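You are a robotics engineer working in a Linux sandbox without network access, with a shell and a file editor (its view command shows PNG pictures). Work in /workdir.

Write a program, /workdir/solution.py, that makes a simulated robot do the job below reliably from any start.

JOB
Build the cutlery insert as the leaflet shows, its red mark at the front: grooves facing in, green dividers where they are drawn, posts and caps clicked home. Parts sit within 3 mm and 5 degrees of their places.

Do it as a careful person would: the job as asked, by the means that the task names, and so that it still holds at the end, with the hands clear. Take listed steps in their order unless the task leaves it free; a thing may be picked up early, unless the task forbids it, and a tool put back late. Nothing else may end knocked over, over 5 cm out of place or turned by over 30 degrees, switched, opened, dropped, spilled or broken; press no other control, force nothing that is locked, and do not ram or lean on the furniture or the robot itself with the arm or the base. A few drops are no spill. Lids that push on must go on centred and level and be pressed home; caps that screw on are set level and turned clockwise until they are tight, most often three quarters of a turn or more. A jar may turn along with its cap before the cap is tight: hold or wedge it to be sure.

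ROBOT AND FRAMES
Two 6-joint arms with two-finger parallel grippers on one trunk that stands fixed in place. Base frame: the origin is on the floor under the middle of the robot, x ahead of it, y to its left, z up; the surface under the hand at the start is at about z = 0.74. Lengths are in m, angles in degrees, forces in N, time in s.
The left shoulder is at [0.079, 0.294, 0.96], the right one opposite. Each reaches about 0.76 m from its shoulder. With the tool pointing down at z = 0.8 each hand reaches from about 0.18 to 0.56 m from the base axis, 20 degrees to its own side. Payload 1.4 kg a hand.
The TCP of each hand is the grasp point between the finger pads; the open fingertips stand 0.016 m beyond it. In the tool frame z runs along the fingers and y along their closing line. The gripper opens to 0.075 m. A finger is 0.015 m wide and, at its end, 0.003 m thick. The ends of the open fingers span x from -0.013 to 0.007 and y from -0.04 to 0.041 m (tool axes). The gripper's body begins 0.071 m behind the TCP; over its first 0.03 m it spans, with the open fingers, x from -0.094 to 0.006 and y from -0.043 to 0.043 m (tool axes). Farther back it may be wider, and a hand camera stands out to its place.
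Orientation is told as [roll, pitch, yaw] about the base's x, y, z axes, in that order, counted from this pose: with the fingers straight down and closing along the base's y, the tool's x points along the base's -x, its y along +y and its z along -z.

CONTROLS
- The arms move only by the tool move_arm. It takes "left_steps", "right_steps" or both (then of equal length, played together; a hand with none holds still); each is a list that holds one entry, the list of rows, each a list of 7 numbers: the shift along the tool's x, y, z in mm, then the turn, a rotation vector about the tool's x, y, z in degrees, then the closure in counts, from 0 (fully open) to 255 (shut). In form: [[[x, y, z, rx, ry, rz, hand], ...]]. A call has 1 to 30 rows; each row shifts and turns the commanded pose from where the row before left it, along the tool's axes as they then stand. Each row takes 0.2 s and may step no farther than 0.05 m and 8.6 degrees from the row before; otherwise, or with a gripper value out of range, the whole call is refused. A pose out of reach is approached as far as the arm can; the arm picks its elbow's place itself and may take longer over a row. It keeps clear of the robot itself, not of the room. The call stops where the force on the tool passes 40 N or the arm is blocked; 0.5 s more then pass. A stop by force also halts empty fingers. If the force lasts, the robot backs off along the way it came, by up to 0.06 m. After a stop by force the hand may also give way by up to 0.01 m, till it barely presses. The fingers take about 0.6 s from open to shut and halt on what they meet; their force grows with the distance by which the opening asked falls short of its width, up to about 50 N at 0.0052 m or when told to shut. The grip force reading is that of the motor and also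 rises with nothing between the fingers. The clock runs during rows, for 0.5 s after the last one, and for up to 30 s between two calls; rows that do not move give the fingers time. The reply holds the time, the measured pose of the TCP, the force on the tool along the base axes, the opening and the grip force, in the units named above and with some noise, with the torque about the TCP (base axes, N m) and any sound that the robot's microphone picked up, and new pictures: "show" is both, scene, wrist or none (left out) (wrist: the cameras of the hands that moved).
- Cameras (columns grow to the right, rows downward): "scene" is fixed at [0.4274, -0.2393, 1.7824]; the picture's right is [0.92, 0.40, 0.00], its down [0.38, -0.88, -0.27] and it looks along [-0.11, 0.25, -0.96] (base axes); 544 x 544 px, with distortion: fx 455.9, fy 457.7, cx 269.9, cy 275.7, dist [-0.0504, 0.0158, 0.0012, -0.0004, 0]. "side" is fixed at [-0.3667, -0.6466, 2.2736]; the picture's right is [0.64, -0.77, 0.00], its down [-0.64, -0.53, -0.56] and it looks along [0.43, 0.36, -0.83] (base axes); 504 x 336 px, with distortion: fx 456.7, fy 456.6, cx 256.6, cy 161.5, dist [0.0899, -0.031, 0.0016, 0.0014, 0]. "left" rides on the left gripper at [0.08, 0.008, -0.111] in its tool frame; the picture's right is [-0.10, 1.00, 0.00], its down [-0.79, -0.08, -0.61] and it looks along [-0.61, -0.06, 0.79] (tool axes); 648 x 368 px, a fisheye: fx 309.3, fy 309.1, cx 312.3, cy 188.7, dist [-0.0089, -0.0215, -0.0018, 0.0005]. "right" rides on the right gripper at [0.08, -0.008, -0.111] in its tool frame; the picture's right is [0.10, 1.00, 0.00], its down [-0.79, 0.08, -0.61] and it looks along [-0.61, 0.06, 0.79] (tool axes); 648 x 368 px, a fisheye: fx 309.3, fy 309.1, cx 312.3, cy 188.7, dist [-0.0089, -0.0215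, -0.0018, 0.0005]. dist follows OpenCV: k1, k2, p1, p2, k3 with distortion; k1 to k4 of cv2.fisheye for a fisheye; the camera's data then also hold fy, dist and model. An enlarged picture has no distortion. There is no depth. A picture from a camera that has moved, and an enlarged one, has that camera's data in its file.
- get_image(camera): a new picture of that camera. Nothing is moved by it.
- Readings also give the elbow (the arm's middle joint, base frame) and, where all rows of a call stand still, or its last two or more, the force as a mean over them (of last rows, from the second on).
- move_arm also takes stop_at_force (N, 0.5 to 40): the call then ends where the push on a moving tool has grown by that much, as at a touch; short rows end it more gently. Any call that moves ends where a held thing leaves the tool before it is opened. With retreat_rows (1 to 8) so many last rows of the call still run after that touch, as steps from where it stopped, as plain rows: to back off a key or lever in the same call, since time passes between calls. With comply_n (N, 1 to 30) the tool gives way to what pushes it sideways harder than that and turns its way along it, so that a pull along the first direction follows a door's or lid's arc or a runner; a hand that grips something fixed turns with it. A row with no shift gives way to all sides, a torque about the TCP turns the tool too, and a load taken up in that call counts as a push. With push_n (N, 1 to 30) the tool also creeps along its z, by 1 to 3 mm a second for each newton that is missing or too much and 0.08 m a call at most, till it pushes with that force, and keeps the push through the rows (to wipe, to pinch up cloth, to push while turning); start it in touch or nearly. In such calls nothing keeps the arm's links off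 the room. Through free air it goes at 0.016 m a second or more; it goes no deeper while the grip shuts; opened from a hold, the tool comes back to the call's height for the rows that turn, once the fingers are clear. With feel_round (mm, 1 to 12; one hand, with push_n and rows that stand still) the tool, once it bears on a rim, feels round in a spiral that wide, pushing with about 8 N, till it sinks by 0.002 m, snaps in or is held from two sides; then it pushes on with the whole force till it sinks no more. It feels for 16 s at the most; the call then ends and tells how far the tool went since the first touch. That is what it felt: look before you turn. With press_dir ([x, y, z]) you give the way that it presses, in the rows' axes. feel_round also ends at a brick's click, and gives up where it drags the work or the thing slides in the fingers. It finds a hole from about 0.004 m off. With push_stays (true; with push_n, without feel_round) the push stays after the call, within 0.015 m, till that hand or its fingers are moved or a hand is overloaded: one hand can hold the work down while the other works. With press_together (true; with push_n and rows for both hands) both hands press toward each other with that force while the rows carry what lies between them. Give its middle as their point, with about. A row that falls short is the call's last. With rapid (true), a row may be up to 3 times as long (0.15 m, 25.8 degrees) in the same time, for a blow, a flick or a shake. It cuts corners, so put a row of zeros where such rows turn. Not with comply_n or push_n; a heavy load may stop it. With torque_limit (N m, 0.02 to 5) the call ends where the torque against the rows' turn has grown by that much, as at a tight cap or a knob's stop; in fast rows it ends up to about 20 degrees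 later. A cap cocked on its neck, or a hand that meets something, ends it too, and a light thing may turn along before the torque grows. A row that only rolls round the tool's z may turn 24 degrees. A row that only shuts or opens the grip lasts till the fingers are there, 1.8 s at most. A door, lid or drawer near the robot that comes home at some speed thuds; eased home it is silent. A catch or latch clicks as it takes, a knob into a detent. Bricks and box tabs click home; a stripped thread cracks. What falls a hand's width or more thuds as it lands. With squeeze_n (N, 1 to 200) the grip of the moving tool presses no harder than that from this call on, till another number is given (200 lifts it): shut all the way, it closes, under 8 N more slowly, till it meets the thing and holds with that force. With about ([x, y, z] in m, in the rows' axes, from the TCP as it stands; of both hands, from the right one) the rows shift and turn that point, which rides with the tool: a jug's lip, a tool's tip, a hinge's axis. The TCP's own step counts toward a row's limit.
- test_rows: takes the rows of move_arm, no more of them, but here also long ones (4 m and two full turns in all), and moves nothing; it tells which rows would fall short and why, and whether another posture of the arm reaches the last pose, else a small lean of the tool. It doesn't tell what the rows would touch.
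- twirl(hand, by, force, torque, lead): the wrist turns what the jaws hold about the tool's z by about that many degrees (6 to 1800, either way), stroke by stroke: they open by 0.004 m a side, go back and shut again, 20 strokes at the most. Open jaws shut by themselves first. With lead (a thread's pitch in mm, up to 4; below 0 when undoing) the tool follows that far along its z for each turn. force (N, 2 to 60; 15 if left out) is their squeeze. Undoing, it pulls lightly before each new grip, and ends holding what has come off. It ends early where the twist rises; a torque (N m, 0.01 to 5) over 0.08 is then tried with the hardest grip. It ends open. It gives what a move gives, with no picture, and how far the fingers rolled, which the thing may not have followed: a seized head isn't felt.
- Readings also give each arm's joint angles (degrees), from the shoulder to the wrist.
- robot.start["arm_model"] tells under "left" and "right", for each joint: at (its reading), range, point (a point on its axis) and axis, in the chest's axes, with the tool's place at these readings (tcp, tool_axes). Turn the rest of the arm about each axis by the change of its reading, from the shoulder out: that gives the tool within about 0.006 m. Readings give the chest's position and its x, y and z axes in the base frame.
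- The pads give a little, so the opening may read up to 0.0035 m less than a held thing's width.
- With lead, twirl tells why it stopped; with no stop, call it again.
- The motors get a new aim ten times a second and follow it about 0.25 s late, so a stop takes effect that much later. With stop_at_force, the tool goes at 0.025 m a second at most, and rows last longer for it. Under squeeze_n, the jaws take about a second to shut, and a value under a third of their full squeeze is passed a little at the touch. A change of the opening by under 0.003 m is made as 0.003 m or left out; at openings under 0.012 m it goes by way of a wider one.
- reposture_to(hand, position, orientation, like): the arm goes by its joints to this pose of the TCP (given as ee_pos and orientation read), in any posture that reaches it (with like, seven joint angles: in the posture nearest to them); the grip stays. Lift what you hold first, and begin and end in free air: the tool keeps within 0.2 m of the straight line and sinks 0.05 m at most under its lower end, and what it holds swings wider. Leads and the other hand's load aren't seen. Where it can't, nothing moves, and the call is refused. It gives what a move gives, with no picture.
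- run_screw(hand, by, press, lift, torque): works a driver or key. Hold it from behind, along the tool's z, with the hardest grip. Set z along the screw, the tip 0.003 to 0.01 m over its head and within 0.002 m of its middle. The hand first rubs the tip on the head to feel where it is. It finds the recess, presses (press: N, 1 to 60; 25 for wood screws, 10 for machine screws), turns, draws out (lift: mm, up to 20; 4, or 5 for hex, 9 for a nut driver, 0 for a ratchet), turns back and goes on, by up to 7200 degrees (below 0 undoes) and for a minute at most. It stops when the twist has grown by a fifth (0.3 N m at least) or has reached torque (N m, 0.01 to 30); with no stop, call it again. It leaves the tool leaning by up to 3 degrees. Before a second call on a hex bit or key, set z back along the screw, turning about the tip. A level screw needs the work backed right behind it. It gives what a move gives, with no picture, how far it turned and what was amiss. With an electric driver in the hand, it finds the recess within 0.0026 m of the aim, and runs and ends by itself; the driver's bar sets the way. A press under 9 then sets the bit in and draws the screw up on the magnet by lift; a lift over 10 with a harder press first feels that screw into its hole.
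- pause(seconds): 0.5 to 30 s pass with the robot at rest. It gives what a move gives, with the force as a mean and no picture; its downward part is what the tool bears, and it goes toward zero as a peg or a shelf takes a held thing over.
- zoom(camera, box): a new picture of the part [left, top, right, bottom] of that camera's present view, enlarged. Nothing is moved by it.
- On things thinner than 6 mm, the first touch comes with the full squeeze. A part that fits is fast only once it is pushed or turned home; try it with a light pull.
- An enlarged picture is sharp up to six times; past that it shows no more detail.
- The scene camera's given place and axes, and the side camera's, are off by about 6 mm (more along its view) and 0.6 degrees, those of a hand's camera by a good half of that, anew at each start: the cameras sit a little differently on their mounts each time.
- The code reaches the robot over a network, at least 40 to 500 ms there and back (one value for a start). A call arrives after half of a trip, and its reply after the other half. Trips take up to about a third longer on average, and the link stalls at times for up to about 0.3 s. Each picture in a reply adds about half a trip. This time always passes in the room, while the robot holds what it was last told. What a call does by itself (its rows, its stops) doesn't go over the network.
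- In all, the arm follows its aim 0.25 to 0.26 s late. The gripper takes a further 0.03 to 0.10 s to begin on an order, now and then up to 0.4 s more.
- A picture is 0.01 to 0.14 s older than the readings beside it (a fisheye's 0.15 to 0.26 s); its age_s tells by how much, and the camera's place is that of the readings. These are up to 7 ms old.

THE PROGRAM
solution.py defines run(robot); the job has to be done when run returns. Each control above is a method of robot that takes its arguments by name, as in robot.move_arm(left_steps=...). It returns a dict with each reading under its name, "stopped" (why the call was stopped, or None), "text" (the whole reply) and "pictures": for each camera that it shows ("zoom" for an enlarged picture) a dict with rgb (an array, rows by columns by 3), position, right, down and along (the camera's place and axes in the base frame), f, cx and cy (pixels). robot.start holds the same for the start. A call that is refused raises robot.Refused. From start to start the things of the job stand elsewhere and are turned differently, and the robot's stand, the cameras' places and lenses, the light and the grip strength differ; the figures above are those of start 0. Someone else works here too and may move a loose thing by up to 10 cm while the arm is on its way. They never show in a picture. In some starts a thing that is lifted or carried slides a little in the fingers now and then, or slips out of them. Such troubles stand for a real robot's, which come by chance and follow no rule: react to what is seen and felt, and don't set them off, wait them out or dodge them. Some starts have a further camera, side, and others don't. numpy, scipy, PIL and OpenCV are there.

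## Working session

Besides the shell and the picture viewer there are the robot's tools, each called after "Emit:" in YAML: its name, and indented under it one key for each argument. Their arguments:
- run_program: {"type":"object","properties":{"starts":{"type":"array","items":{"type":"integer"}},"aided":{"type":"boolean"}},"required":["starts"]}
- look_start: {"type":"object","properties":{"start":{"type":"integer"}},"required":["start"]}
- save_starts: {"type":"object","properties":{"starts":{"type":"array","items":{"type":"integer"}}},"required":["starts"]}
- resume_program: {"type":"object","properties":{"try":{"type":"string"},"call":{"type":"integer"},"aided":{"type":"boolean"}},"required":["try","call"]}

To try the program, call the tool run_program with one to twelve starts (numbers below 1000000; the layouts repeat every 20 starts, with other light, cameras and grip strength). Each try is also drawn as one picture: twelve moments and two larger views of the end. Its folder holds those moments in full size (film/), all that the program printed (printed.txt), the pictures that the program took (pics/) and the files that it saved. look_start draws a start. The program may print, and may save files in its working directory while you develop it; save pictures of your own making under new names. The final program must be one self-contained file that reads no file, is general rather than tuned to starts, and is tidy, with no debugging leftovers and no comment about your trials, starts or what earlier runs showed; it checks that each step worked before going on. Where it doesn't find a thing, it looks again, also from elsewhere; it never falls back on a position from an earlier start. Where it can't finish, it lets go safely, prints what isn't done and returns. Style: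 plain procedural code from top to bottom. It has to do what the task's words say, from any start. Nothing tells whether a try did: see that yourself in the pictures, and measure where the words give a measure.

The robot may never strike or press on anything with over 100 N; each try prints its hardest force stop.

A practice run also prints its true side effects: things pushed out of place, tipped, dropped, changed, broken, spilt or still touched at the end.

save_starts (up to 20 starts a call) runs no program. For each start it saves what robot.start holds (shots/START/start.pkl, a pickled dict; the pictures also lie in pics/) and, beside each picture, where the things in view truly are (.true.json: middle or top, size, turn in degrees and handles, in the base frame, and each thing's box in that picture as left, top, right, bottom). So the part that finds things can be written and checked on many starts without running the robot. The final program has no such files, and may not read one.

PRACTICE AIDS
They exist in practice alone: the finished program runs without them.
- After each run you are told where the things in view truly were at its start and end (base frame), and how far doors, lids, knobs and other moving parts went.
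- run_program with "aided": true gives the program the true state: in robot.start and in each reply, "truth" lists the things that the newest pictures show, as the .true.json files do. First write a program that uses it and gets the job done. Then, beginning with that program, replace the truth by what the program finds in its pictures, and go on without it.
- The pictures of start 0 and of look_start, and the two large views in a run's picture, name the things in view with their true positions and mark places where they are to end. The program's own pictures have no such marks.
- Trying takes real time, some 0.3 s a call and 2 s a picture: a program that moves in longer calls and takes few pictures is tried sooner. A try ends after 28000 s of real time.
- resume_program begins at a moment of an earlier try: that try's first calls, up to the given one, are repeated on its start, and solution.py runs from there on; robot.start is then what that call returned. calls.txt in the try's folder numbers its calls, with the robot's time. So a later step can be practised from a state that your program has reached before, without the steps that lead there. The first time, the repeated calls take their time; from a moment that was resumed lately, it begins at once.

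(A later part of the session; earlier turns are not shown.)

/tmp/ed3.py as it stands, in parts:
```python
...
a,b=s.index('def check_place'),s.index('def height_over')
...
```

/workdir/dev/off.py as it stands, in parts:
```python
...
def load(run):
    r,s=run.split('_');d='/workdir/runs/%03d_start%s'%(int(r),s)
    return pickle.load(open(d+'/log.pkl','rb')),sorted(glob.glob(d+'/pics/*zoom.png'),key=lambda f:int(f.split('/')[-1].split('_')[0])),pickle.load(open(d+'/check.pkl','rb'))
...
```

Emit:
run_program:
  starts: [160,161,162,163,164,165,166,167,168,169,170,171]

```text
start 160: the program ran to its end; ended at 1239 s after 882 calls; force stops 0; side effects: none; picture: runs/043_start160/film.png
truly, at the start (base frame, m): long dark wall middle [0.42, 0.362, 0.777], turned 0.0 degrees; short dark wall middle [0.39, 0.28, 0.777], turned 0.0 degrees; long dark wall middle [0.42, 0.321, 0.777], turned 0.0 degrees; short dark wall middle [0.39, 0.239, 0.777], turned 0.0 degrees; pale long divider middle [0.39, -0.28, 0.777], turned 0.0 degrees; pale long divider middle [0.39, -0.321, 0.777], turned 0.0 degrees; pale long divider middle [0.39, -0.362, 0.777], turned 0.0 degrees; green cross divider middle [0.28, -0.212, 0.777], turned -90.0 degrees; green cross divider middle [0.325, -0.212, 0.777], turned -90.0 degrees; green cross divider middle [0.37, -0.212, 0.777], turned -90.0 degrees; green cross divider middle [0.415, -0.212, 0.777], turned -90.0 degrees; green cross divider middle [0.46, -0.212, 0.777], turned -90.0 degrees; slotted corner post middle [0.285, 0.192, 0.786], turned -90.0 degrees; black post cap middle [0.55, 0.128, 0.758], turned -60.0 degrees; slotted corner post middle [0.347, 0.192, 0.786], turned -90.0 degrees; black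 post cap middle [0.555, 0.017, 0.758], turned -69.0 degrees
truly, at the end (base frame, m): long dark wall middle [0.281, 0.0, 0.787], turned -90.0 degrees; short dark wall middle [0.389, 0.139, 0.787], turned 180.0 degrees; long dark wall middle [0.497, 0.0, 0.787], turned 90.0 degrees; short dark wall middle [0.39, -0.138, 0.787], turned 0.0 degrees; pale long divider middle [0.389, 0.069, 0.787], turned 0.0 degrees; pale long divider middle [0.389, 0.0, 0.787], turned 0.0 degrees; pale long divider middle [0.39, -0.069, 0.787], turned 0.0 degrees; green cross divider middle [0.441, 0.105, 0.787], turned -90.0 degrees; green cross divider middle [0.441, -0.034, 0.787], turned -89.0 degrees; green cross divider middle [0.389, 0.035, 0.787], turned -90.0 degrees; green cross divider middle [0.337, 0.105, 0.787], turned -90.0 degrees; green cross divider middle [0.338, -0.103, 0.787], turned -90.0 degrees; slotted corner post middle [0.497, -0.138, 0.786], turned -90.0 degrees; black post cap middle [0.282, 0.139, 0.819], turned -58.0 degrees; slotted corner post middle [0.498, 0.138, 0.786], turned -91.0 degrees; black post cap middle [0.498, 0.138, 0.819], turned -70.0 degrees

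start 161: the program ran to its end; ended at 1165 s after 875 calls; force stops 0; side effects: none; picture: runs/043_start161/film.png
truly, at the start (base frame, m): long dark wall middle [0.47, 0.362, 0.777], turned 0.0 degrees; short dark wall middle [0.44, 0.28, 0.777], turned 0.0 degrees; long dark wall middle [0.47, 0.321, 0.777], turned 0.0 degrees; short dark wall middle [0.44, 0.239, 0.777], turned 0.0 degrees; pale long divider middle [0.44, -0.28, 0.777], turned 0.0 degrees; pale long divider middle [0.44, -0.321, 0.777], turned 0.0 degrees; pale long divider middle [0.44, -0.362, 0.777], turned 0.0 degrees; green cross divider middle [0.33, -0.212, 0.777], turned -90.0 degrees; green cross divider middle [0.375, -0.212, 0.777], turned -90.0 degrees; green cross divider middle [0.42, -0.212, 0.777], turned -90.0 degrees; green cross divider middle [0.465, -0.212, 0.777], turned -90.0 degrees; green cross divider middle [0.51, -0.212, 0.777], turned -90.0 degrees; slotted corner post middle [0.335, 0.192, 0.786], turned -90.0 degrees; black post cap middle [0.616, 0.126, 0.758], turned 135.0 degrees; slotted corner post middle [0.397, 0.192, 0.786], turned -90.0 degrees; black post cap middle [0.61, 0.035, 0.758], turned -90.0 degrees
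truly, at the end (base frame, m): long dark wall middle [0.331, 0.0, 0.787], turned -90.0 degrees; short dark wall middle [0.439, 0.138, 0.787], turned 180.0 degrees; long dark wall middle [0.548, 0.001, 0.787], turned 90.0 degrees; short dark wall middle [0.439, -0.138, 0.787], turned 0.0 degrees; pale long divider middle [0.439, 0.07, 0.787], turned 0.0 degrees; pale long divider middle [0.44, 0.001, 0.787], turned 0.0 degrees; pale long divider middle [0.439, -0.068, 0.787], turned 0.0 degrees; green cross divider middle [0.44, 0.035, 0.787], turned -89.0 degrees; green cross divider middle [0.387, 0.104, 0.787], turned -90.0 degrees; green cross divider middle [0.491, 0.104, 0.787], turned -90.0 degrees; green cross divider middle [0.492, -0.033, 0.787], turned 90.0 degrees; green cross divider middle [0.388, -0.103, 0.787], turned -90.0 degrees; slotted corner post middle [0.547, -0.138, 0.786], turned 180.0 degrees; black post cap middle [0.331, -0.138, 0.819], turned 77.0 degrees; slotted corner post middle [0.331, -0.138, 0.786], turned -90.0 degrees; black post cap middle [0.547, 0.138, 0.819], turned -29.0 degrees

start 162: the program ran to its end; ended at 1269 s after 864 calls; force stops 0; side effects: none; picture: runs/043_start162/film.png
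truly, at the start (base frame, m): long dark wall middle [0.47, 0.412, 0.777], turned 0.0 degrees; short dark wall middle [0.44, 0.33, 0.777], turned 0.0 degrees; long dark wall middle [0.47, 0.371, 0.777], turned 0.0 degrees; short dark wall middle [0.44, 0.289, 0.777], turned 0.0 degrees; pale long divider middle [0.44, -0.23, 0.777], turned 0.0 degrees; pale long divider middle [0.44, -0.271, 0.777], turned 0.0 degrees; pale long divider middle [0.44, -0.312, 0.777], turned 0.0 degrees; green cross divider middle [0.33, -0.162, 0.777], turned -90.0 degrees; green cross divider middle [0.375, -0.162, 0.777], turned -90.0 degrees; green cross divider middle [0.42, -0.162, 0.777], turned -90.0 degrees; green cross divider middle [0.465, -0.162, 0.777], turned -90.0 degrees; green cross divider middle [0.51, -0.162, 0.777], turned -90.0 degrees; slotted corner post middle [0.335, 0.242, 0.786], turned -90.0 degrees; black post cap middle [0.61, 0.194, 0.758], turned -74.0 degrees; slotted corner post middle [0.397, 0.242, 0.786], turned -90.0 degrees; black post cap middle [0.61, 0.085, 0.758], turned -90.0 degrees
truly, at the end (base frame, m): long dark wall middle [0.331, 0.051, 0.787], turned -90.0 degrees; short dark wall middle [0.439, 0.189, 0.787], turned -180.0 degrees; long dark wall middle [0.547, 0.051, 0.787], turned 90.0 degrees; short dark wall middle [0.439, -0.088, 0.787], turned 0.0 degrees; pale long divider middle [0.439, 0.12, 0.787], turned 0.0 degrees; pale long divider middle [0.438, 0.051, 0.787], turned 0.0 degrees; pale long divider middle [0.439, -0.018, 0.787], turned 0.0 degrees; green cross divider middle [0.491, 0.155, 0.787], turned -91.0 degrees; green cross divider middle [0.491, 0.017, 0.787], turned -90.0 degrees; green cross divider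 middle [0.438, 0.085, 0.787], turned -90.0 degrees; green cross divider middle [0.387, 0.155, 0.787], turned -90.0 degrees; green cross divider middle [0.387, -0.052, 0.787], turned -90.0 degrees; slotted corner post middle [0.331, -0.088, 0.786], turned -90.0 degrees; black post cap middle [0.331, 0.188, 0.819], turned -74.0 degrees; slotted corner post middle [0.547, -0.088, 0.786], turned -91.0 degrees; black post cap middle [0.331, -0.088, 0.819], turned -93.0 degrees

start 163: the program ran to its end; ended at 1341 s after 906 calls; force stops 0; side effects: none; picture: runs/043_start163/film.png
truly, at the start (base frame, m): long dark wall middle [0.47, 0.362, 0.777], turned 0.0 degrees; short dark wall middle [0.44, 0.28, 0.777], turned 0.0 degrees; long dark wall middle [0.47, 0.321, 0.777], turned 0.0 degrees; short dark wall middle [0.44, 0.239, 0.777], turned 0.0 degrees; pale long divider middle [0.44, -0.28, 0.777], turned 0.0 degrees; pale long divider middle [0.44, -0.321, 0.777], turned 0.0 degrees; pale long divider middle [0.44, -0.362, 0.777], turned 0.0 degrees; green cross divider middle [0.33, -0.212, 0.777], turned -90.0 degrees; green cross divider middle [0.375, -0.212, 0.777], turned -90.0 degrees; green cross divider middle [0.42, -0.212, 0.777], turned -90.0 degrees; green cross divider middle [0.465, -0.212, 0.777], turned -90.0 degrees; green cross divider middle [0.51, -0.212, 0.777], turned -90.0 degrees; slotted corner post middle [0.335, 0.192, 0.786], turned -90.0 degrees; black post cap middle [0.62, 0.166, 0.758], turned 162.0 degrees; slotted corner post middle [0.397, 0.192, 0.786], turned -90.0 degrees; black post cap middle [0.61, 0.035, 0.758], turned -90.0 degrees
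truly, at the end (base frame, m): long dark wall middle [0.331, 0.0, 0.787], turned -90.0 degrees; short dark wall middle [0.439, 0.139, 0.787], turned 180.0 degrees; long dark wall middle [0.548, 0.0, 0.787], turned 90.0 degrees; short dark wall middle [0.439, -0.138, 0.787], turned 0.0 degrees; pale long divider middle [0.439, 0.07, 0.787], turned 0.0 degrees; pale long divider middle [0.44, 0.0, 0.787], turned 0.0 degrees; pale long divider middle [0.439, -0.069, 0.787], turned 0.0 degrees; green cross divider middle [0.491, -0.034, 0.787], turned -90.0 degrees; green cross divider middle [0.44, 0.035, 0.787], turned -89.0 degrees; green cross divider middle [0.491, 0.104, 0.787], turned -90.0 degrees; green cross divider middle [0.387, 0.105, 0.787], turned 90.0 degrees; green cross divider middle [0.387, -0.104, 0.787], turned -90.0 degrees; slotted corner post middle [0.547, -0.137, 0.786], turned 179.0 degrees; black post cap middle [0.547, 0.139, 0.819], turned 163.0 degrees; slotted corner post middle [0.331, -0.137, 0.786], turned -90.0 degrees; black post cap middle [0.331, 0.139, 0.819], turned 16.0 degrees

start 164: the program ran to its end; ended at 1773 s after 1029 calls; force stops 0; side effects: none; picture: runs/043_start164/film.png
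truly, at the start (base frame, m): long dark wall middle [0.47, 0.362, 0.777], turned 0.0 degrees; short dark wall middle [0.44, 0.28, 0.777], turned 0.0 degrees; long dark wall middle [0.47, 0.321, 0.777], turned 0.0 degrees; short dark wall middle [0.44, 0.239, 0.777], turned 0.0 degrees; pale long divider middle [0.44, -0.28, 0.777], turned 0.0 degrees; pale long divider middle [0.44, -0.321, 0.777], turned 0.0 degrees; pale long divider middle [0.44, -0.362, 0.777], turned 0.0 degrees; green cross divider middle [0.33, -0.212, 0.777], turned -90.0 degrees; green cross divider middle [0.375, -0.212, 0.777], turned -90.0 degrees; green cross divider middle [0.42, -0.212, 0.777], turned -90.0 degrees; green cross divider middle [0.465, -0.212, 0.777], turned -90.0 degrees; green cross divider middle [0.51, -0.212, 0.777], turned -90.0 degrees; slotted corner post middle [0.335, 0.192, 0.786], turned -90.0 degrees; black post cap middle [0.613, 0.151, 0.758], turned -23.0 degrees; slotted corner post middle [0.397, 0.192, 0.786], turned -90.0 degrees; black post cap middle [0.61, 0.035, 0.758], turned -90.0 degrees
truly, at the end (base frame, m): long dark wall middle [0.332, 0.0, 0.787], turned -90.0 degrees; short dark wall middle [0.44, 0.138, 0.787], turned -180.0 degrees; long dark wall middle [0.548, 0.0, 0.787], turned 90.0 degrees; short dark wall middle [0.44, -0.139, 0.787], turned 0.0 degrees; pale long divider middle [0.44, 0.069, 0.787], turned 0.0 degrees; pale long divider middle [0.44, 0.0, 0.787], turned 0.0 degrees; pale long divider middle [0.439, -0.069, 0.787], turned 0.0 degrees; green cross divider middle [0.492, -0.034, 0.787], turned -91.0 degrees; green cross divider middle [0.44, 0.035, 0.787], turned -90.0 degrees; green cross divider middle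 [0.492, 0.103, 0.787], turned -90.0 degrees; green cross divider middle [0.388, 0.104, 0.787], turned -90.0 degrees; green cross divider middle [0.387, -0.105, 0.787], turned -90.0 degrees; slotted corner post middle [0.548, -0.138, 0.786], turned 180.0 degrees; black post cap middle [0.332, 0.137, 0.819], turned -22.0 degrees; slotted corner post middle [0.332, -0.139, 0.786], turned -90.0 degrees; black post cap middle [0.548, 0.138, 0.819], turned -69.0 degrees

start 165: the program ran to its end; ended at 1142 s after 931 calls; force stops 0; side effects: none; picture: runs/043_start165/film.png
truly, at the start (base frame, m): long dark wall middle [0.47, 0.412, 0.777], turned 0.0 degrees; short dark wall middle [0.44, 0.33, 0.777], turned 0.0 degrees; long dark wall middle [0.47, 0.371, 0.777], turned 0.0 degrees; short dark wall middle [0.44, 0.289, 0.777], turned 0.0 degrees; pale long divider middle [0.44, -0.23, 0.777], turned 0.0 degrees; pale long divider middle [0.44, -0.271, 0.777], turned 0.0 degrees; pale long divider middle [0.44, -0.312, 0.777], turned 0.0 degrees; green cross divider middle [0.33, -0.162, 0.777], turned -90.0 degrees; green cross divider middle [0.375, -0.162, 0.777], turned -90.0 degrees; green cross divider middle [0.42, -0.162, 0.777], turned -90.0 degrees; green cross divider middle [0.465, -0.162, 0.777], turned -90.0 degrees; green cross divider middle [0.51, -0.162, 0.777], turned -90.0 degrees; slotted corner post middle [0.335, 0.242, 0.786], turned -90.0 degrees; black post cap middle [0.61, 0.155, 0.758], turned -90.0 degrees; slotted corner post middle [0.397, 0.242, 0.786], turned -90.0 degrees; black post cap middle [0.61, 0.085, 0.758], turned -90.0 degrees
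truly, at the end (base frame, m): long dark wall middle [0.332, 0.05, 0.787], turned -90.0 degrees; short dark wall middle [0.439, 0.188, 0.787], turned -180.0 degrees; long dark wall middle [0.549, 0.05, 0.787], turned 90.0 degrees; short dark wall middle [0.441, -0.089, 0.787], turned 0.0 degrees; pale long divider middle [0.439, 0.119, 0.787], turned 0.0 degrees; pale long divider middle [0.441, 0.05, 0.787], turned 0.0 degrees; pale long divider middle [0.44, -0.019, 0.787], turned 0.0 degrees; green cross divider middle [0.492, 0.154, 0.787], turned -90.0 degrees; green cross divider middle [0.492, 0.016, 0.787], turned -91.0 degrees; green cross divider middle [0.44, 0.085, 0.787], turned -89.0 degrees; green cross divider middle [0.388, 0.153, 0.787], turned -90.0 degrees; green cross divider middle [0.388, -0.053, 0.787], turned -90.0 degrees; slotted corner post middle [0.333, -0.089, 0.786], turned -90.0 degrees; black post cap middle [0.333, -0.089, 0.819], turned -91.0 degrees; slotted corner post middle [0.549, -0.088, 0.786], turned -89.0 degrees; black post cap middle [0.332, 0.187, 0.819], turned -94.0 degrees

start 166: the program ran to its end; ended at 1345 s after 926 calls; force stops 0; side effects: none; picture: runs/043_start166/film.png
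truly, at the start (base frame, m): long dark wall middle [0.47, 0.362, 0.777], turned 0.0 degrees; short dark wall middle [0.44, 0.28, 0.777], turned 0.0 degrees; long dark wall middle [0.47, 0.321, 0.777], turned 0.0 degrees; short dark wall middle [0.44, 0.239, 0.777], turned 0.0 degrees; pale long divider middle [0.44, -0.28, 0.777], turned 0.0 degrees; pale long divider middle [0.44, -0.321, 0.777], turned 0.0 degrees; pale long divider middle [0.44, -0.362, 0.777], turned 0.0 degrees; green cross divider middle [0.33, -0.212, 0.777], turned -90.0 degrees; green cross divider middle [0.375, -0.212, 0.777], turned -90.0 degrees; green cross divider middle [0.42, -0.212, 0.777], turned -90.0 degrees; green cross divider middle [0.465, -0.212, 0.777], turned -90.0 degrees; green cross divider middle [0.51, -0.212, 0.777], turned -90.0 degrees; slotted corner post middle [0.335, 0.192, 0.786], turned -90.0 degrees; black post cap middle [0.595, 0.094, 0.758], turned -122.0 degrees; slotted corner post middle [0.397, 0.192, 0.786], turned -90.0 degrees; black post cap middle [0.61, 0.035, 0.758], turned -90.0 degrees
truly, at the end (base frame, m): long dark wall middle [0.331, 0.0, 0.787], turned -90.0 degrees; short dark wall middle [0.439, 0.138, 0.787], turned 180.0 degrees; long dark wall middle [0.548, 0.0, 0.787], turned 90.0 degrees; short dark wall middle [0.439, -0.138, 0.787], turned 0.0 degrees; pale long divider middle [0.44, 0.07, 0.787], turned 0.0 degrees; pale long divider middle [0.439, 0.0, 0.787], turned 0.0 degrees; pale long divider middle [0.439, -0.069, 0.787], turned 0.0 degrees; green cross divider middle [0.491, -0.034, 0.787], turned -90.0 degrees; green cross divider middle [0.439, 0.035, 0.787], turned -90.0 degrees; green cross divider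 middle [0.491, 0.104, 0.787], turned -90.0 degrees; green cross divider middle [0.387, -0.103, 0.787], turned -90.0 degrees; green cross divider middle [0.388, 0.104, 0.787], turned 90.0 degrees; slotted corner post middle [0.548, -0.138, 0.786], turned -180.0 degrees; black post cap middle [0.332, 0.138, 0.819], turned -124.0 degrees; slotted corner post middle [0.332, -0.138, 0.786], turned -90.0 degrees; black post cap middle [0.548, 0.138, 0.819], turned -87.0 degrees

start 167: the program ran to its end; ended at 1197 s after 862 calls; force stops 0; side effects: none; picture: runs/043_start167/film.png
truly, at the start (base frame, m): long dark wall middle [0.47, 0.412, 0.777], turned 0.0 degrees; short dark wall middle [0.44, 0.33, 0.777], turned 0.0 degrees; long dark wall middle [0.47, 0.371, 0.777], turned 0.0 degrees; short dark wall middle [0.44, 0.289, 0.777], turned 0.0 degrees; pale long divider middle [0.44, -0.23, 0.777], turned 0.0 degrees; pale long divider middle [0.44, -0.271, 0.777], turned 0.0 degrees; pale long divider middle [0.44, -0.312, 0.777], turned 0.0 degrees; green cross divider middle [0.33, -0.162, 0.777], turned -90.0 degrees; green cross divider middle [0.375, -0.162, 0.777], turned -90.0 degrees; green cross divider middle [0.42, -0.162, 0.777], turned -90.0 degrees; green cross divider middle [0.465, -0.162, 0.777], turned -90.0 degrees; green cross divider middle [0.51, -0.162, 0.777], turned -90.0 degrees; slotted corner post middle [0.335, 0.242, 0.786], turned -90.0 degrees; black post cap middle [0.626, 0.173, 0.758], turned -101.0 degrees; slotted corner post middle [0.397, 0.242, 0.786], turned -90.0 degrees; black post cap middle [0.61, 0.085, 0.758], turned -90.0 degrees
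truly, at the end (base frame, m): long dark wall middle [0.331, 0.05, 0.787], turned -90.0 degrees; short dark wall middle [0.439, 0.189, 0.787], turned -180.0 degrees; long dark wall middle [0.548, 0.051, 0.787], turned 90.0 degrees; short dark wall middle [0.439, -0.088, 0.787], turned 0.0 degrees; pale long divider middle [0.439, 0.12, 0.787], turned 0.0 degrees; pale long divider middle [0.439, 0.051, 0.787], turned 0.0 degrees; pale long divider middle [0.439, -0.019, 0.787], turned 0.0 degrees; green cross divider middle [0.491, 0.155, 0.787], turned -90.0 degrees; green cross divider middle [0.491, 0.017, 0.787], turned -90.0 degrees; green cross divider middle [0.439, 0.085, 0.787], turned -90.0 degrees; green cross divider middle [0.387, 0.155, 0.787], turned -90.0 degrees; green cross divider middle [0.387, -0.053, 0.787], turned -90.0 degrees; slotted corner post middle [0.332, -0.088, 0.786], turned -91.0 degrees; black post cap middle [0.547, 0.188, 0.819], turned -101.0 degrees; slotted corner post middle [0.548, -0.088, 0.786], turned -90.0 degrees; black post cap middle [0.331, 0.188, 0.819], turned -91.0 degrees

start 168: the program ran to its end; ended at 1482 s after 1185 calls; force stops 0; side effects: none; picture: runs/043_start168/film.png
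truly, at the start (base frame, m): long dark wall middle [0.57, 0.412, 0.777], turned 0.0 degrees; short dark wall middle [0.54, 0.33, 0.777], turned 0.0 degrees; long dark wall middle [0.57, 0.371, 0.777], turned 0.0 degrees; short dark wall middle [0.54, 0.289, 0.777], turned 0.0 degrees; pale long divider middle [0.54, -0.23, 0.777], turned 0.0 degrees; pale long divider middle [0.54, -0.271, 0.777], turned 0.0 degrees; pale long divider middle [0.54, -0.312, 0.777], turned 0.0 degrees; green cross divider middle [0.43, -0.162, 0.777], turned -90.0 degrees; green cross divider middle [0.475, -0.162, 0.777], turned -90.0 degrees; green cross divider middle [0.52, -0.162, 0.777], turned -90.0 degrees; green cross divider middle [0.565, -0.162, 0.777], turned -90.0 degrees; green cross divider middle [0.61, -0.162, 0.777], turned -90.0 degrees; slotted corner post middle [0.435, 0.242, 0.786], turned -90.0 degrees; black post cap middle [0.71, 0.155, 0.758], turned -90.0 degrees; slotted corner post middle [0.497, 0.242, 0.786], turned -90.0 degrees; black post cap middle [0.698, 0.101, 0.758], turned 140.0 degrees
truly, at the end (base frame, m): long dark wall middle [0.431, 0.05, 0.787], turned -90.0 degrees; short dark wall middle [0.539, 0.188, 0.787], turned -180.0 degrees; long dark wall middle [0.647, 0.05, 0.787], turned 90.0 degrees; short dark wall middle [0.539, -0.088, 0.787], turned 0.0 degrees; pale long divider middle [0.539, 0.119, 0.787], turned 0.0 degrees; pale long divider middle [0.539, 0.05, 0.787], turned 0.0 degrees; pale long divider middle [0.539, -0.019, 0.787], turned 0.0 degrees; green cross divider middle [0.591, 0.153, 0.787], turned -90.0 degrees; green cross divider middle [0.487, 0.153, 0.787], turned -90.0 degrees; green cross divider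 middle [0.591, 0.016, 0.787], turned -90.0 degrees; green cross divider middle [0.539, 0.085, 0.787], turned -90.0 degrees; green cross divider middle [0.487, -0.054, 0.787], turned -90.0 degrees; slotted corner post middle [0.647, -0.089, 0.786], turned 180.0 degrees; black post cap middle [0.647, 0.187, 0.819], turned -90.0 degrees; slotted corner post middle [0.431, -0.089, 0.786], turned -90.0 degrees; black post cap middle [0.431, 0.187, 0.819], turned 139.0 degrees

start 169: the program ran to its end; ended at 1004 s after 848 calls; force stops 0; side effects: none; picture: runs/043_start169/film.png
truly, at the start (base frame, m): long dark wall middle [0.47, 0.412, 0.777], turned 0.0 degrees; short dark wall middle [0.44, 0.33, 0.777], turned 0.0 degrees; long dark wall middle [0.47, 0.371, 0.777], turned 0.0 degrees; short dark wall middle [0.44, 0.289, 0.777], turned 0.0 degrees; pale long divider middle [0.44, -0.23, 0.777], turned 0.0 degrees; pale long divider middle [0.44, -0.271, 0.777], turned 0.0 degrees; pale long divider middle [0.44, -0.312, 0.777], turned 0.0 degrees; green cross divider middle [0.33, -0.162, 0.777], turned -90.0 degrees; green cross divider middle [0.375, -0.162, 0.777], turned -90.0 degrees; green cross divider middle [0.42, -0.162, 0.777], turned -90.0 degrees; green cross divider middle [0.465, -0.162, 0.777], turned -90.0 degrees; green cross divider middle [0.51, -0.162, 0.777], turned -90.0 degrees; slotted corner post middle [0.335, 0.242, 0.786], turned -90.0 degrees; black post cap middle [0.597, 0.218, 0.758], turned -142.0 degrees; slotted corner post middle [0.397, 0.242, 0.786], turned -90.0 degrees; black post cap middle [0.61, 0.085, 0.758], turned -90.0 degrees
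truly, at the end (base frame, m): long dark wall middle [0.331, 0.05, 0.787], turned -90.0 degrees; short dark wall middle [0.439, 0.188, 0.787], turned 180.0 degrees; long dark wall middle [0.547, 0.05, 0.787], turned 90.0 degrees; short dark wall middle [0.439, -0.088, 0.787], turned 0.0 degrees; pale long divider middle [0.439, 0.119, 0.787], turned 0.0 degrees; pale long divider middle [0.44, 0.05, 0.787], turned 0.0 degrees; pale long divider middle [0.439, -0.019, 0.787], turned 0.0 degrees; green cross divider middle [0.491, 0.154, 0.787], turned -90.0 degrees; green cross divider middle [0.491, 0.015, 0.787], turned -91.0 degrees; green cross divider middle [0.44, 0.085, 0.787], turned -89.0 degrees; green cross divider middle [0.387, 0.154, 0.787], turned -90.0 degrees; green cross divider middle [0.386, -0.053, 0.787], turned -90.0 degrees; slotted corner post middle [0.331, -0.088, 0.786], turned -90.0 degrees; black post cap middle [0.331, 0.188, 0.819], turned -141.0 degrees; slotted corner post middle [0.547, -0.088, 0.786], turned -90.0 degrees; black post cap middle [0.331, -0.088, 0.819], turned -91.0 degrees

start 170: the program ran to its end; ended at 1357 s after 1138 calls; force stops 0; side effects: none; picture: runs/043_start170/film.png
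truly, at the start (base frame, m): long dark wall middle [0.57, 0.412, 0.777], turned 0.0 degrees; short dark wall middle [0.54, 0.33, 0.777], turned 0.0 degrees; long dark wall middle [0.57, 0.371, 0.777], turned 0.0 degrees; short dark wall middle [0.54, 0.289, 0.777], turned 0.0 degrees; pale long divider middle [0.54, -0.23, 0.777], turned 0.0 degrees; pale long divider middle [0.54, -0.271, 0.777], turned 0.0 degrees; pale long divider middle [0.54, -0.312, 0.777], turned 0.0 degrees; green cross divider middle [0.43, -0.162, 0.777], turned -90.0 degrees; green cross divider middle [0.475, -0.162, 0.777], turned -90.0 degrees; green cross divider middle [0.52, -0.162, 0.777], turned -90.0 degrees; green cross divider middle [0.565, -0.162, 0.777], turned -90.0 degrees; green cross divider middle [0.61, -0.162, 0.777], turned -90.0 degrees; slotted corner post middle [0.435, 0.242, 0.786], turned -90.0 degrees; black post cap middle [0.71, 0.155, 0.758], turned -90.0 degrees; slotted corner post middle [0.497, 0.242, 0.786], turned -90.0 degrees; black post cap middle [0.71, 0.085, 0.758], turned -90.0 degrees
truly, at the end (base frame, m): long dark wall middle [0.431, 0.051, 0.787], turned -90.0 degrees; short dark wall middle [0.539, 0.189, 0.787], turned 180.0 degrees; long dark wall middle [0.648, 0.051, 0.787], turned 90.0 degrees; short dark wall middle [0.539, -0.087, 0.787], turned 0.0 degrees; pale long divider middle [0.539, 0.12, 0.787], turned 0.0 degrees; pale long divider middle [0.538, 0.052, 0.787], turned 0.0 degrees; pale long divider middle [0.539, -0.018, 0.787], turned 0.0 degrees; green cross divider middle [0.591, 0.155, 0.787], turned -90.0 degrees; green cross divider middle [0.487, 0.155, 0.787], turned -90.0 degrees; green cross divider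 middle [0.591, 0.017, 0.787], turned -89.0 degrees; green cross divider middle [0.539, 0.086, 0.787], turned -90.0 degrees; green cross divider middle [0.487, -0.053, 0.787], turned -90.0 degrees; slotted corner post middle [0.647, -0.087, 0.786], turned -90.0 degrees; black post cap middle [0.431, -0.087, 0.819], turned -91.0 degrees; slotted corner post middle [0.431, -0.087, 0.786], turned -90.0 degrees; black post cap middle [0.431, 0.189, 0.819], turned -136.0 degrees

start 171: the program ran to its end; ended at 1281 s after 1006 calls; force stops 0; side effects: none; picture: runs/043_start171/film.png
truly, at the start (base frame, m): long dark wall middle [0.57, 0.362, 0.777], turned 0.0 degrees; short dark wall middle [0.54, 0.28, 0.777], turned 0.0 degrees; long dark wall middle [0.57, 0.321, 0.777], turned 0.0 degrees; short dark wall middle [0.54, 0.239, 0.777], turned 0.0 degrees; pale long divider middle [0.54, -0.28, 0.777], turned 0.0 degrees; pale long divider middle [0.54, -0.321, 0.777], turned 0.0 degrees; pale long divider middle [0.54, -0.362, 0.777], turned 0.0 degrees; green cross divider middle [0.43, -0.212, 0.777], turned -90.0 degrees; green cross divider middle [0.475, -0.212, 0.777], turned -90.0 degrees; green cross divider middle [0.52, -0.212, 0.777], turned -90.0 degrees; green cross divider middle [0.565, -0.212, 0.777], turned -90.0 degrees; green cross divider middle [0.61, -0.212, 0.777], turned -90.0 degrees; slotted corner post middle [0.435, 0.192, 0.786], turned -90.0 degrees; black post cap middle [0.7, 0.103, 0.758], turned -15.0 degrees; slotted corner post middle [0.497, 0.192, 0.786], turned -90.0 degrees; black post cap middle [0.71, 0.035, 0.758], turned -90.0 degrees
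truly, at the end (base frame, m): long dark wall middle [0.431, 0.0, 0.787], turned -90.0 degrees; short dark wall middle [0.54, -0.138, 0.787], turned 0.0 degrees; long dark wall middle [0.648, 0.001, 0.787], turned 90.0 degrees; short dark wall middle [0.539, 0.138, 0.787], turned -180.0 degrees; pale long divider middle [0.539, 0.07, 0.787], turned 0.0 degrees; pale long divider middle [0.539, 0.001, 0.787], turned 0.0 degrees; pale long divider middle [0.539, -0.068, 0.787], turned 0.0 degrees; green cross divider middle [0.591, 0.104, 0.787], turned -90.0 degrees; green cross divider middle [0.487, -0.103, 0.787], turned -90.0 degrees; green cross divider middle [0.591, -0.033, 0.787], turned -90.0 degrees; green cross divider middle [0.539, 0.035, 0.787], turned -90.0 degrees; green cross divider middle [0.487, 0.104, 0.787], turned -90.0 degrees; slotted corner post middle [0.648, -0.137, 0.786], turned -180.0 degrees; black post cap middle [0.647, 0.139, 0.819], turned -14.0 degrees; slotted corner post middle [0.432, -0.138, 0.786], turned -91.0 degrees; black post cap middle [0.431, 0.138, 0.819], turned -92.0 degrees
```

```bash
cd /workdir; for d in runs/043_*; do echo $d printed=$(wc -c < $d/printed.txt) ; done; ls runs/043_start160 runs/043_start160/film; head -c 600 runs/043_start160/printed.txt; sed -n 200,204p runs/043_start160/calls.txt | cut -c1-200; cat dev/t31.py; cmp solution.py /tmp/final_2.py && echo same
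```

```text
runs/043_start160 printed=0
runs/043_start161 printed=0
runs/043_start162 printed=0
runs/043_start163 printed=0
runs/043_start164 printed=0
runs/043_start165 printed=0
runs/043_start166 printed=0
runs/043_start167 printed=0
runs/043_start168 printed=0
runs/043_start169 printed=0
runs/043_start170 printed=0
runs/043_start171 printed=0
runs/043_start160:
calls.txt
film
film.png
pics
printed.txt
solution.py

runs/043_start160/film:
00_0s.png
01_38s.png
02_81s.png
03_141s.png
04_207s.png
05_297s.png
06_413s.png
07_567s.png
08_741s.png
09_912s.png
10_1071s.png
11_1239s.png
200 314.2 s move_arm
201 315.3 s move_arm
202 316.4 s move_arm
203 316.6 s zoom
204 318.1 s move_arm
import pickle,glob,sys
for d in sorted(glob.glob('/workdir/runs/%03d_start*'%int(sys.argv[1]))):
    L=pickle.load(open(d+'/log.pkl','rb'))
    sn=[e['n'] for e in L if e['k']=='call' and 'snap' in e['text']]
    T=[float(l.split()[1]) for l in open(d+'/calls.txt') if l[0].isdigit()]
    gaps=sorted(((round(b-a),i+1) for i,(a,b) in enumerate(zip(T,T[1:]))),reverse=True)[:3]
    print(d[-3:],len(sn),sum(e['text'].count('snap') for e in L if e['k']=='call'),gaps)
same
```

View /workdir/runs/043_start164/film.png

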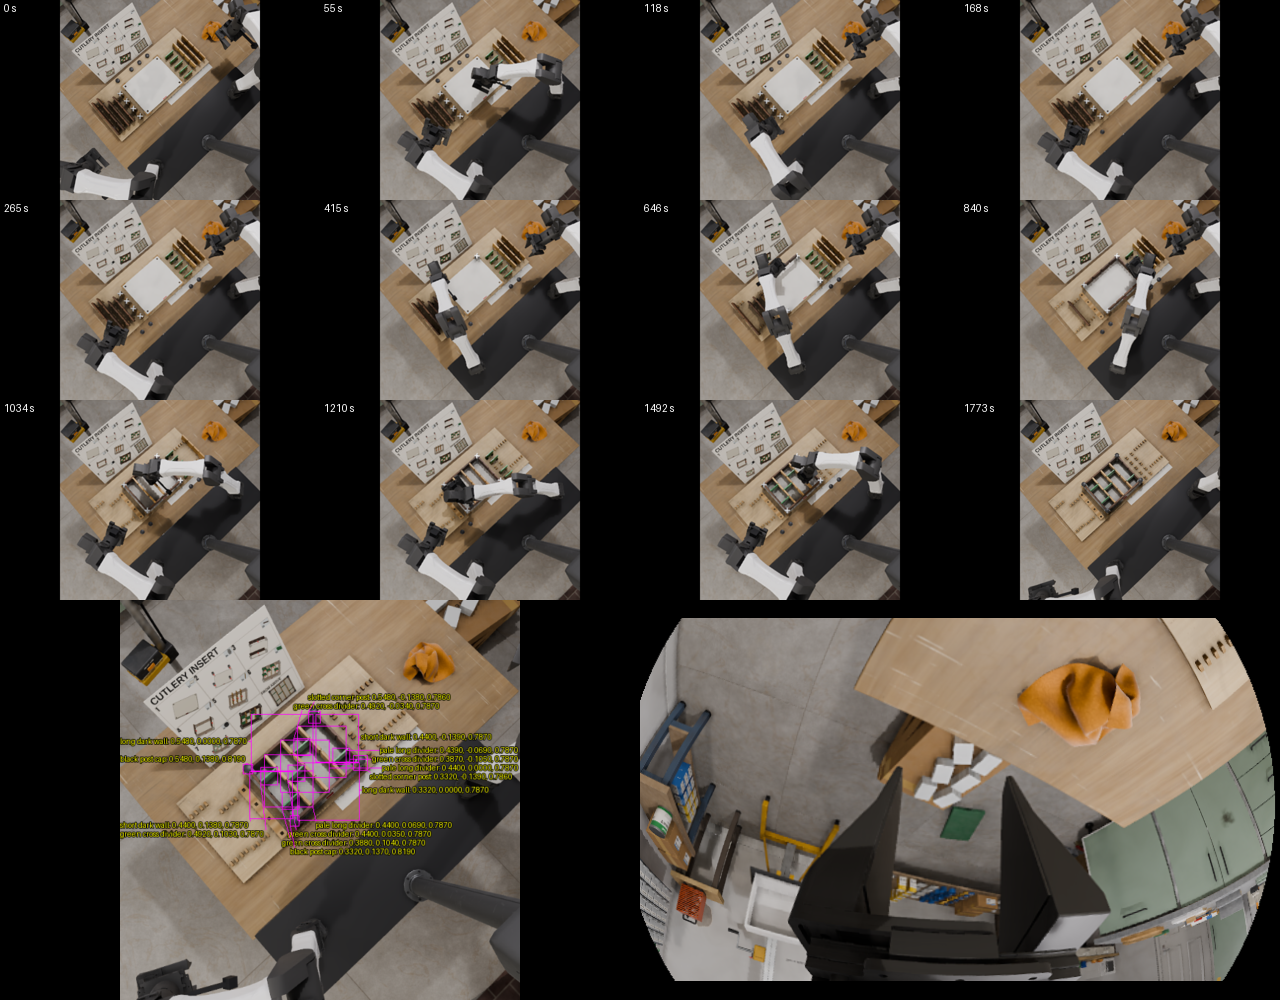

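```bash
cd /workdir; ls runs/043_start164/pics | wc -l; ls runs/043_start164/pics | head -6; f=$(ls runs/043_start164/pics/*.json | sed -n 8p); echo $f; head -c 700 $f; echo; python3 - <<'E'
from PIL import Image
import glob
print(Image.open(sorted(glob.glob('/workdir/runs/043_start164/film/*.png'))[-1]).size)
E
```

```text
890
000_left.json
000_left.png
000_right.json
000_right.png
000_scene.json
000_scene.png
runs/043_start164/pics/007_zoom.json
{"position": [0.2095, 0.1398, 1.8437], "right": [-0.6752, -0.7376, 0.0], "down": [-0.7287, 0.6671, -0.1548], "along": [0.1142, -0.1045, -0.9879], "f": 2791.4, "cx": 852.3, "cy": 160.5, "age_s": 0.019}
(640, 400)
```

```bash
cd /workdir; cat > dev/ends.py <<'E'
import glob,json,sys,os,numpy as np
from PIL import Image, ImageDraw
run=int(sys.argv[1]); tiles=[]
for d in sorted(glob.glob('/workdir/runs/%03d_start*'%run)):
    s=int(d.split('start')[-1])
    sc=json.load(open(d+'/pics/000_scene.json'))
    T={int(l.split()[0]):float(l.split()[1]) for l in open(d+'/calls.txt') if l[0].isdigit()}
    zc=[int(l.split()[0]) for l in open(d+'/calls.txt') if l[0].isdigit() and l.split()[-1]=='zoom']
    zs=sorted(glob.glob(d+'/pics/*_zoom.json'),key=lambda f:int(os.path.basename(f).split('_')[0]))
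    scene=[(i+1,round(T[zc[i]])) for i,f in enumerate(zs) if np.linalg.norm(np.array(json.load(open(f))['position'])-sc['position'])<0.02]
    print(s,len(zs),len(zc),[x for x in scene if x[0]>11])
    im=Image.open(sorted(glob.glob(d+'/film/*.png'))[-1]).convert('RGB')
    L=s%20
    o=(0.39,0) if L in(0,13) else (0.39,.05) if L==17 else (0.44,0) if L in(1,3,4,6) else (0.44,.05) if L in(2,5,7,9,12,15,18) else (0.49,.05) if L in(14,19) else (0.54,0) if L in(11,16) else (0.54,.05)
    p=np.array([*o,0.79])-sc['position']; z=p@sc['along']
    W=Image.open(d+'/pics/000_scene.png').size; k=min(640/W[0],400/W[1]); f=sc.get('f',sc.get('fx'))
    u=(p@sc['right']/z*f+sc['cx'])*k+(640-W[0]*k)/2; v=(p@sc['down']/z*f+sc['cy'])*k+(400-W[1]*k)/2; r=0.22/z*f*k
    t=im.crop((int(u-r),int(v-r),int(u+r),int(v+r))).resize((400,400),Image.LANCZOS); ImageDraw.Draw(t).text((4,4),str(s),fill=(255,0,0)); tiles.append(t)
M=Image.new('RGB',(1600,1200))
for i,t in enumerate(tiles): M.paste(t,(i%4*400,i//4*400))
M.save('/workdir/v/ends.png')
E
python3 dev/ends.py 43
```

```text
160 386 386 [(369, 1173)]
161 405 405 []
162 398 398 [(386, 1217)]
163 404 404 [(13, 39), (14, 40), (15, 42), (16, 48)]
164 441 441 []
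165 403 403 []
166 405 405 []
167 387 387 []
168 488 488 []
169 400 400 [(388, 967)]
170 483 483 [(46, 143)]
171 448 448 [(374, 1070)]
```

View /workdir/v/ends.png

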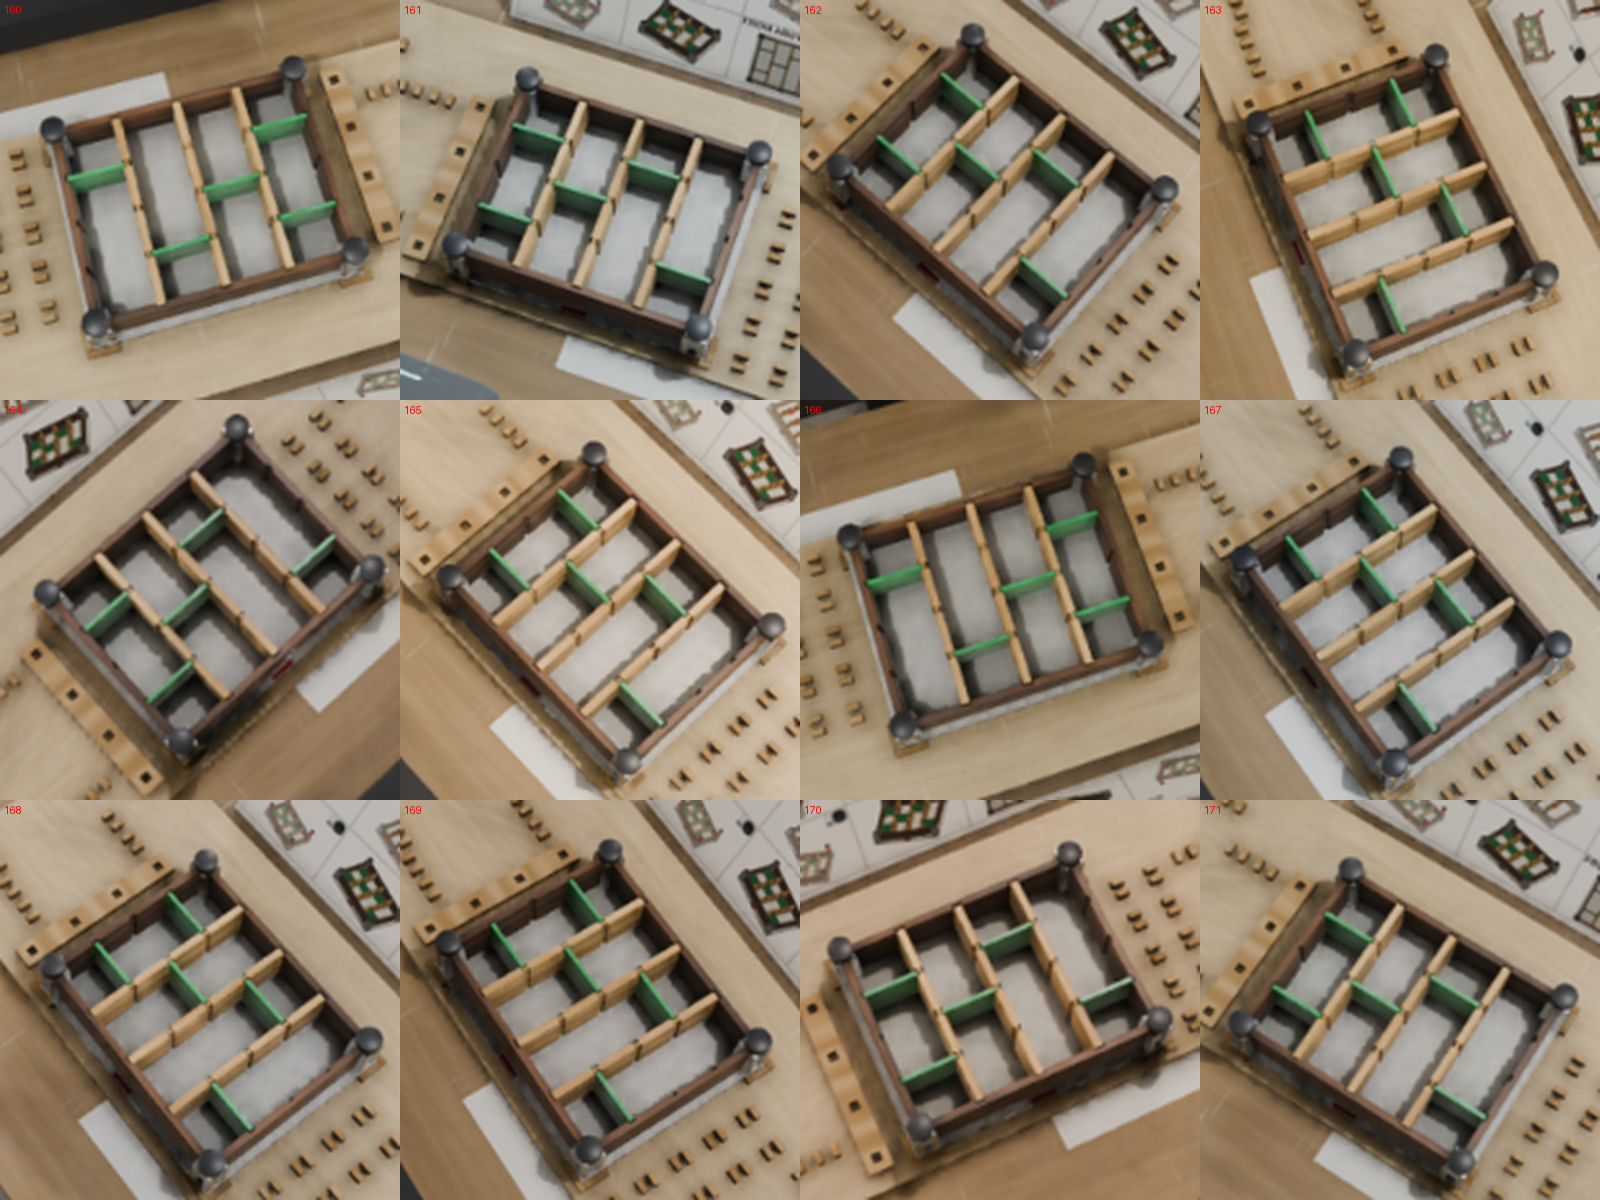

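```bash
cd /workdir; cat > dev/around.py <<'E'
import glob,os,sys
from PIL import Image, ImageDraw
run=int(sys.argv[1]); ev=[tuple(map(int,a.split(':'))) for a in sys.argv[2:]]
M=Image.new('RGB',(6*320,len(ev)*240))
for r,(s,i) in enumerate(ev):
    d='/workdir/runs/%03d_start%d'%(run,s)
    zs=sorted(glob.glob(d+'/pics/*_zoom.png'),key=lambda f:int(os.path.basename(f).split('_')[0]))
    for c,j in enumerate(range(i-5,i+1)):
        im=Image.open(zs[j-1]).convert('RGB'); im.thumbnail((318,238)); ImageDraw.Draw(im).text((3,3),'%d:%d'%(s,j),fill=(255,0,0)); M.paste(im,(c*320,r*240))
M.save('/workdir/v/a.png')
E
python3 dev/around.py 43 160:369 162:386 169:388 170:46 171:374
```

```text
(no output)
```

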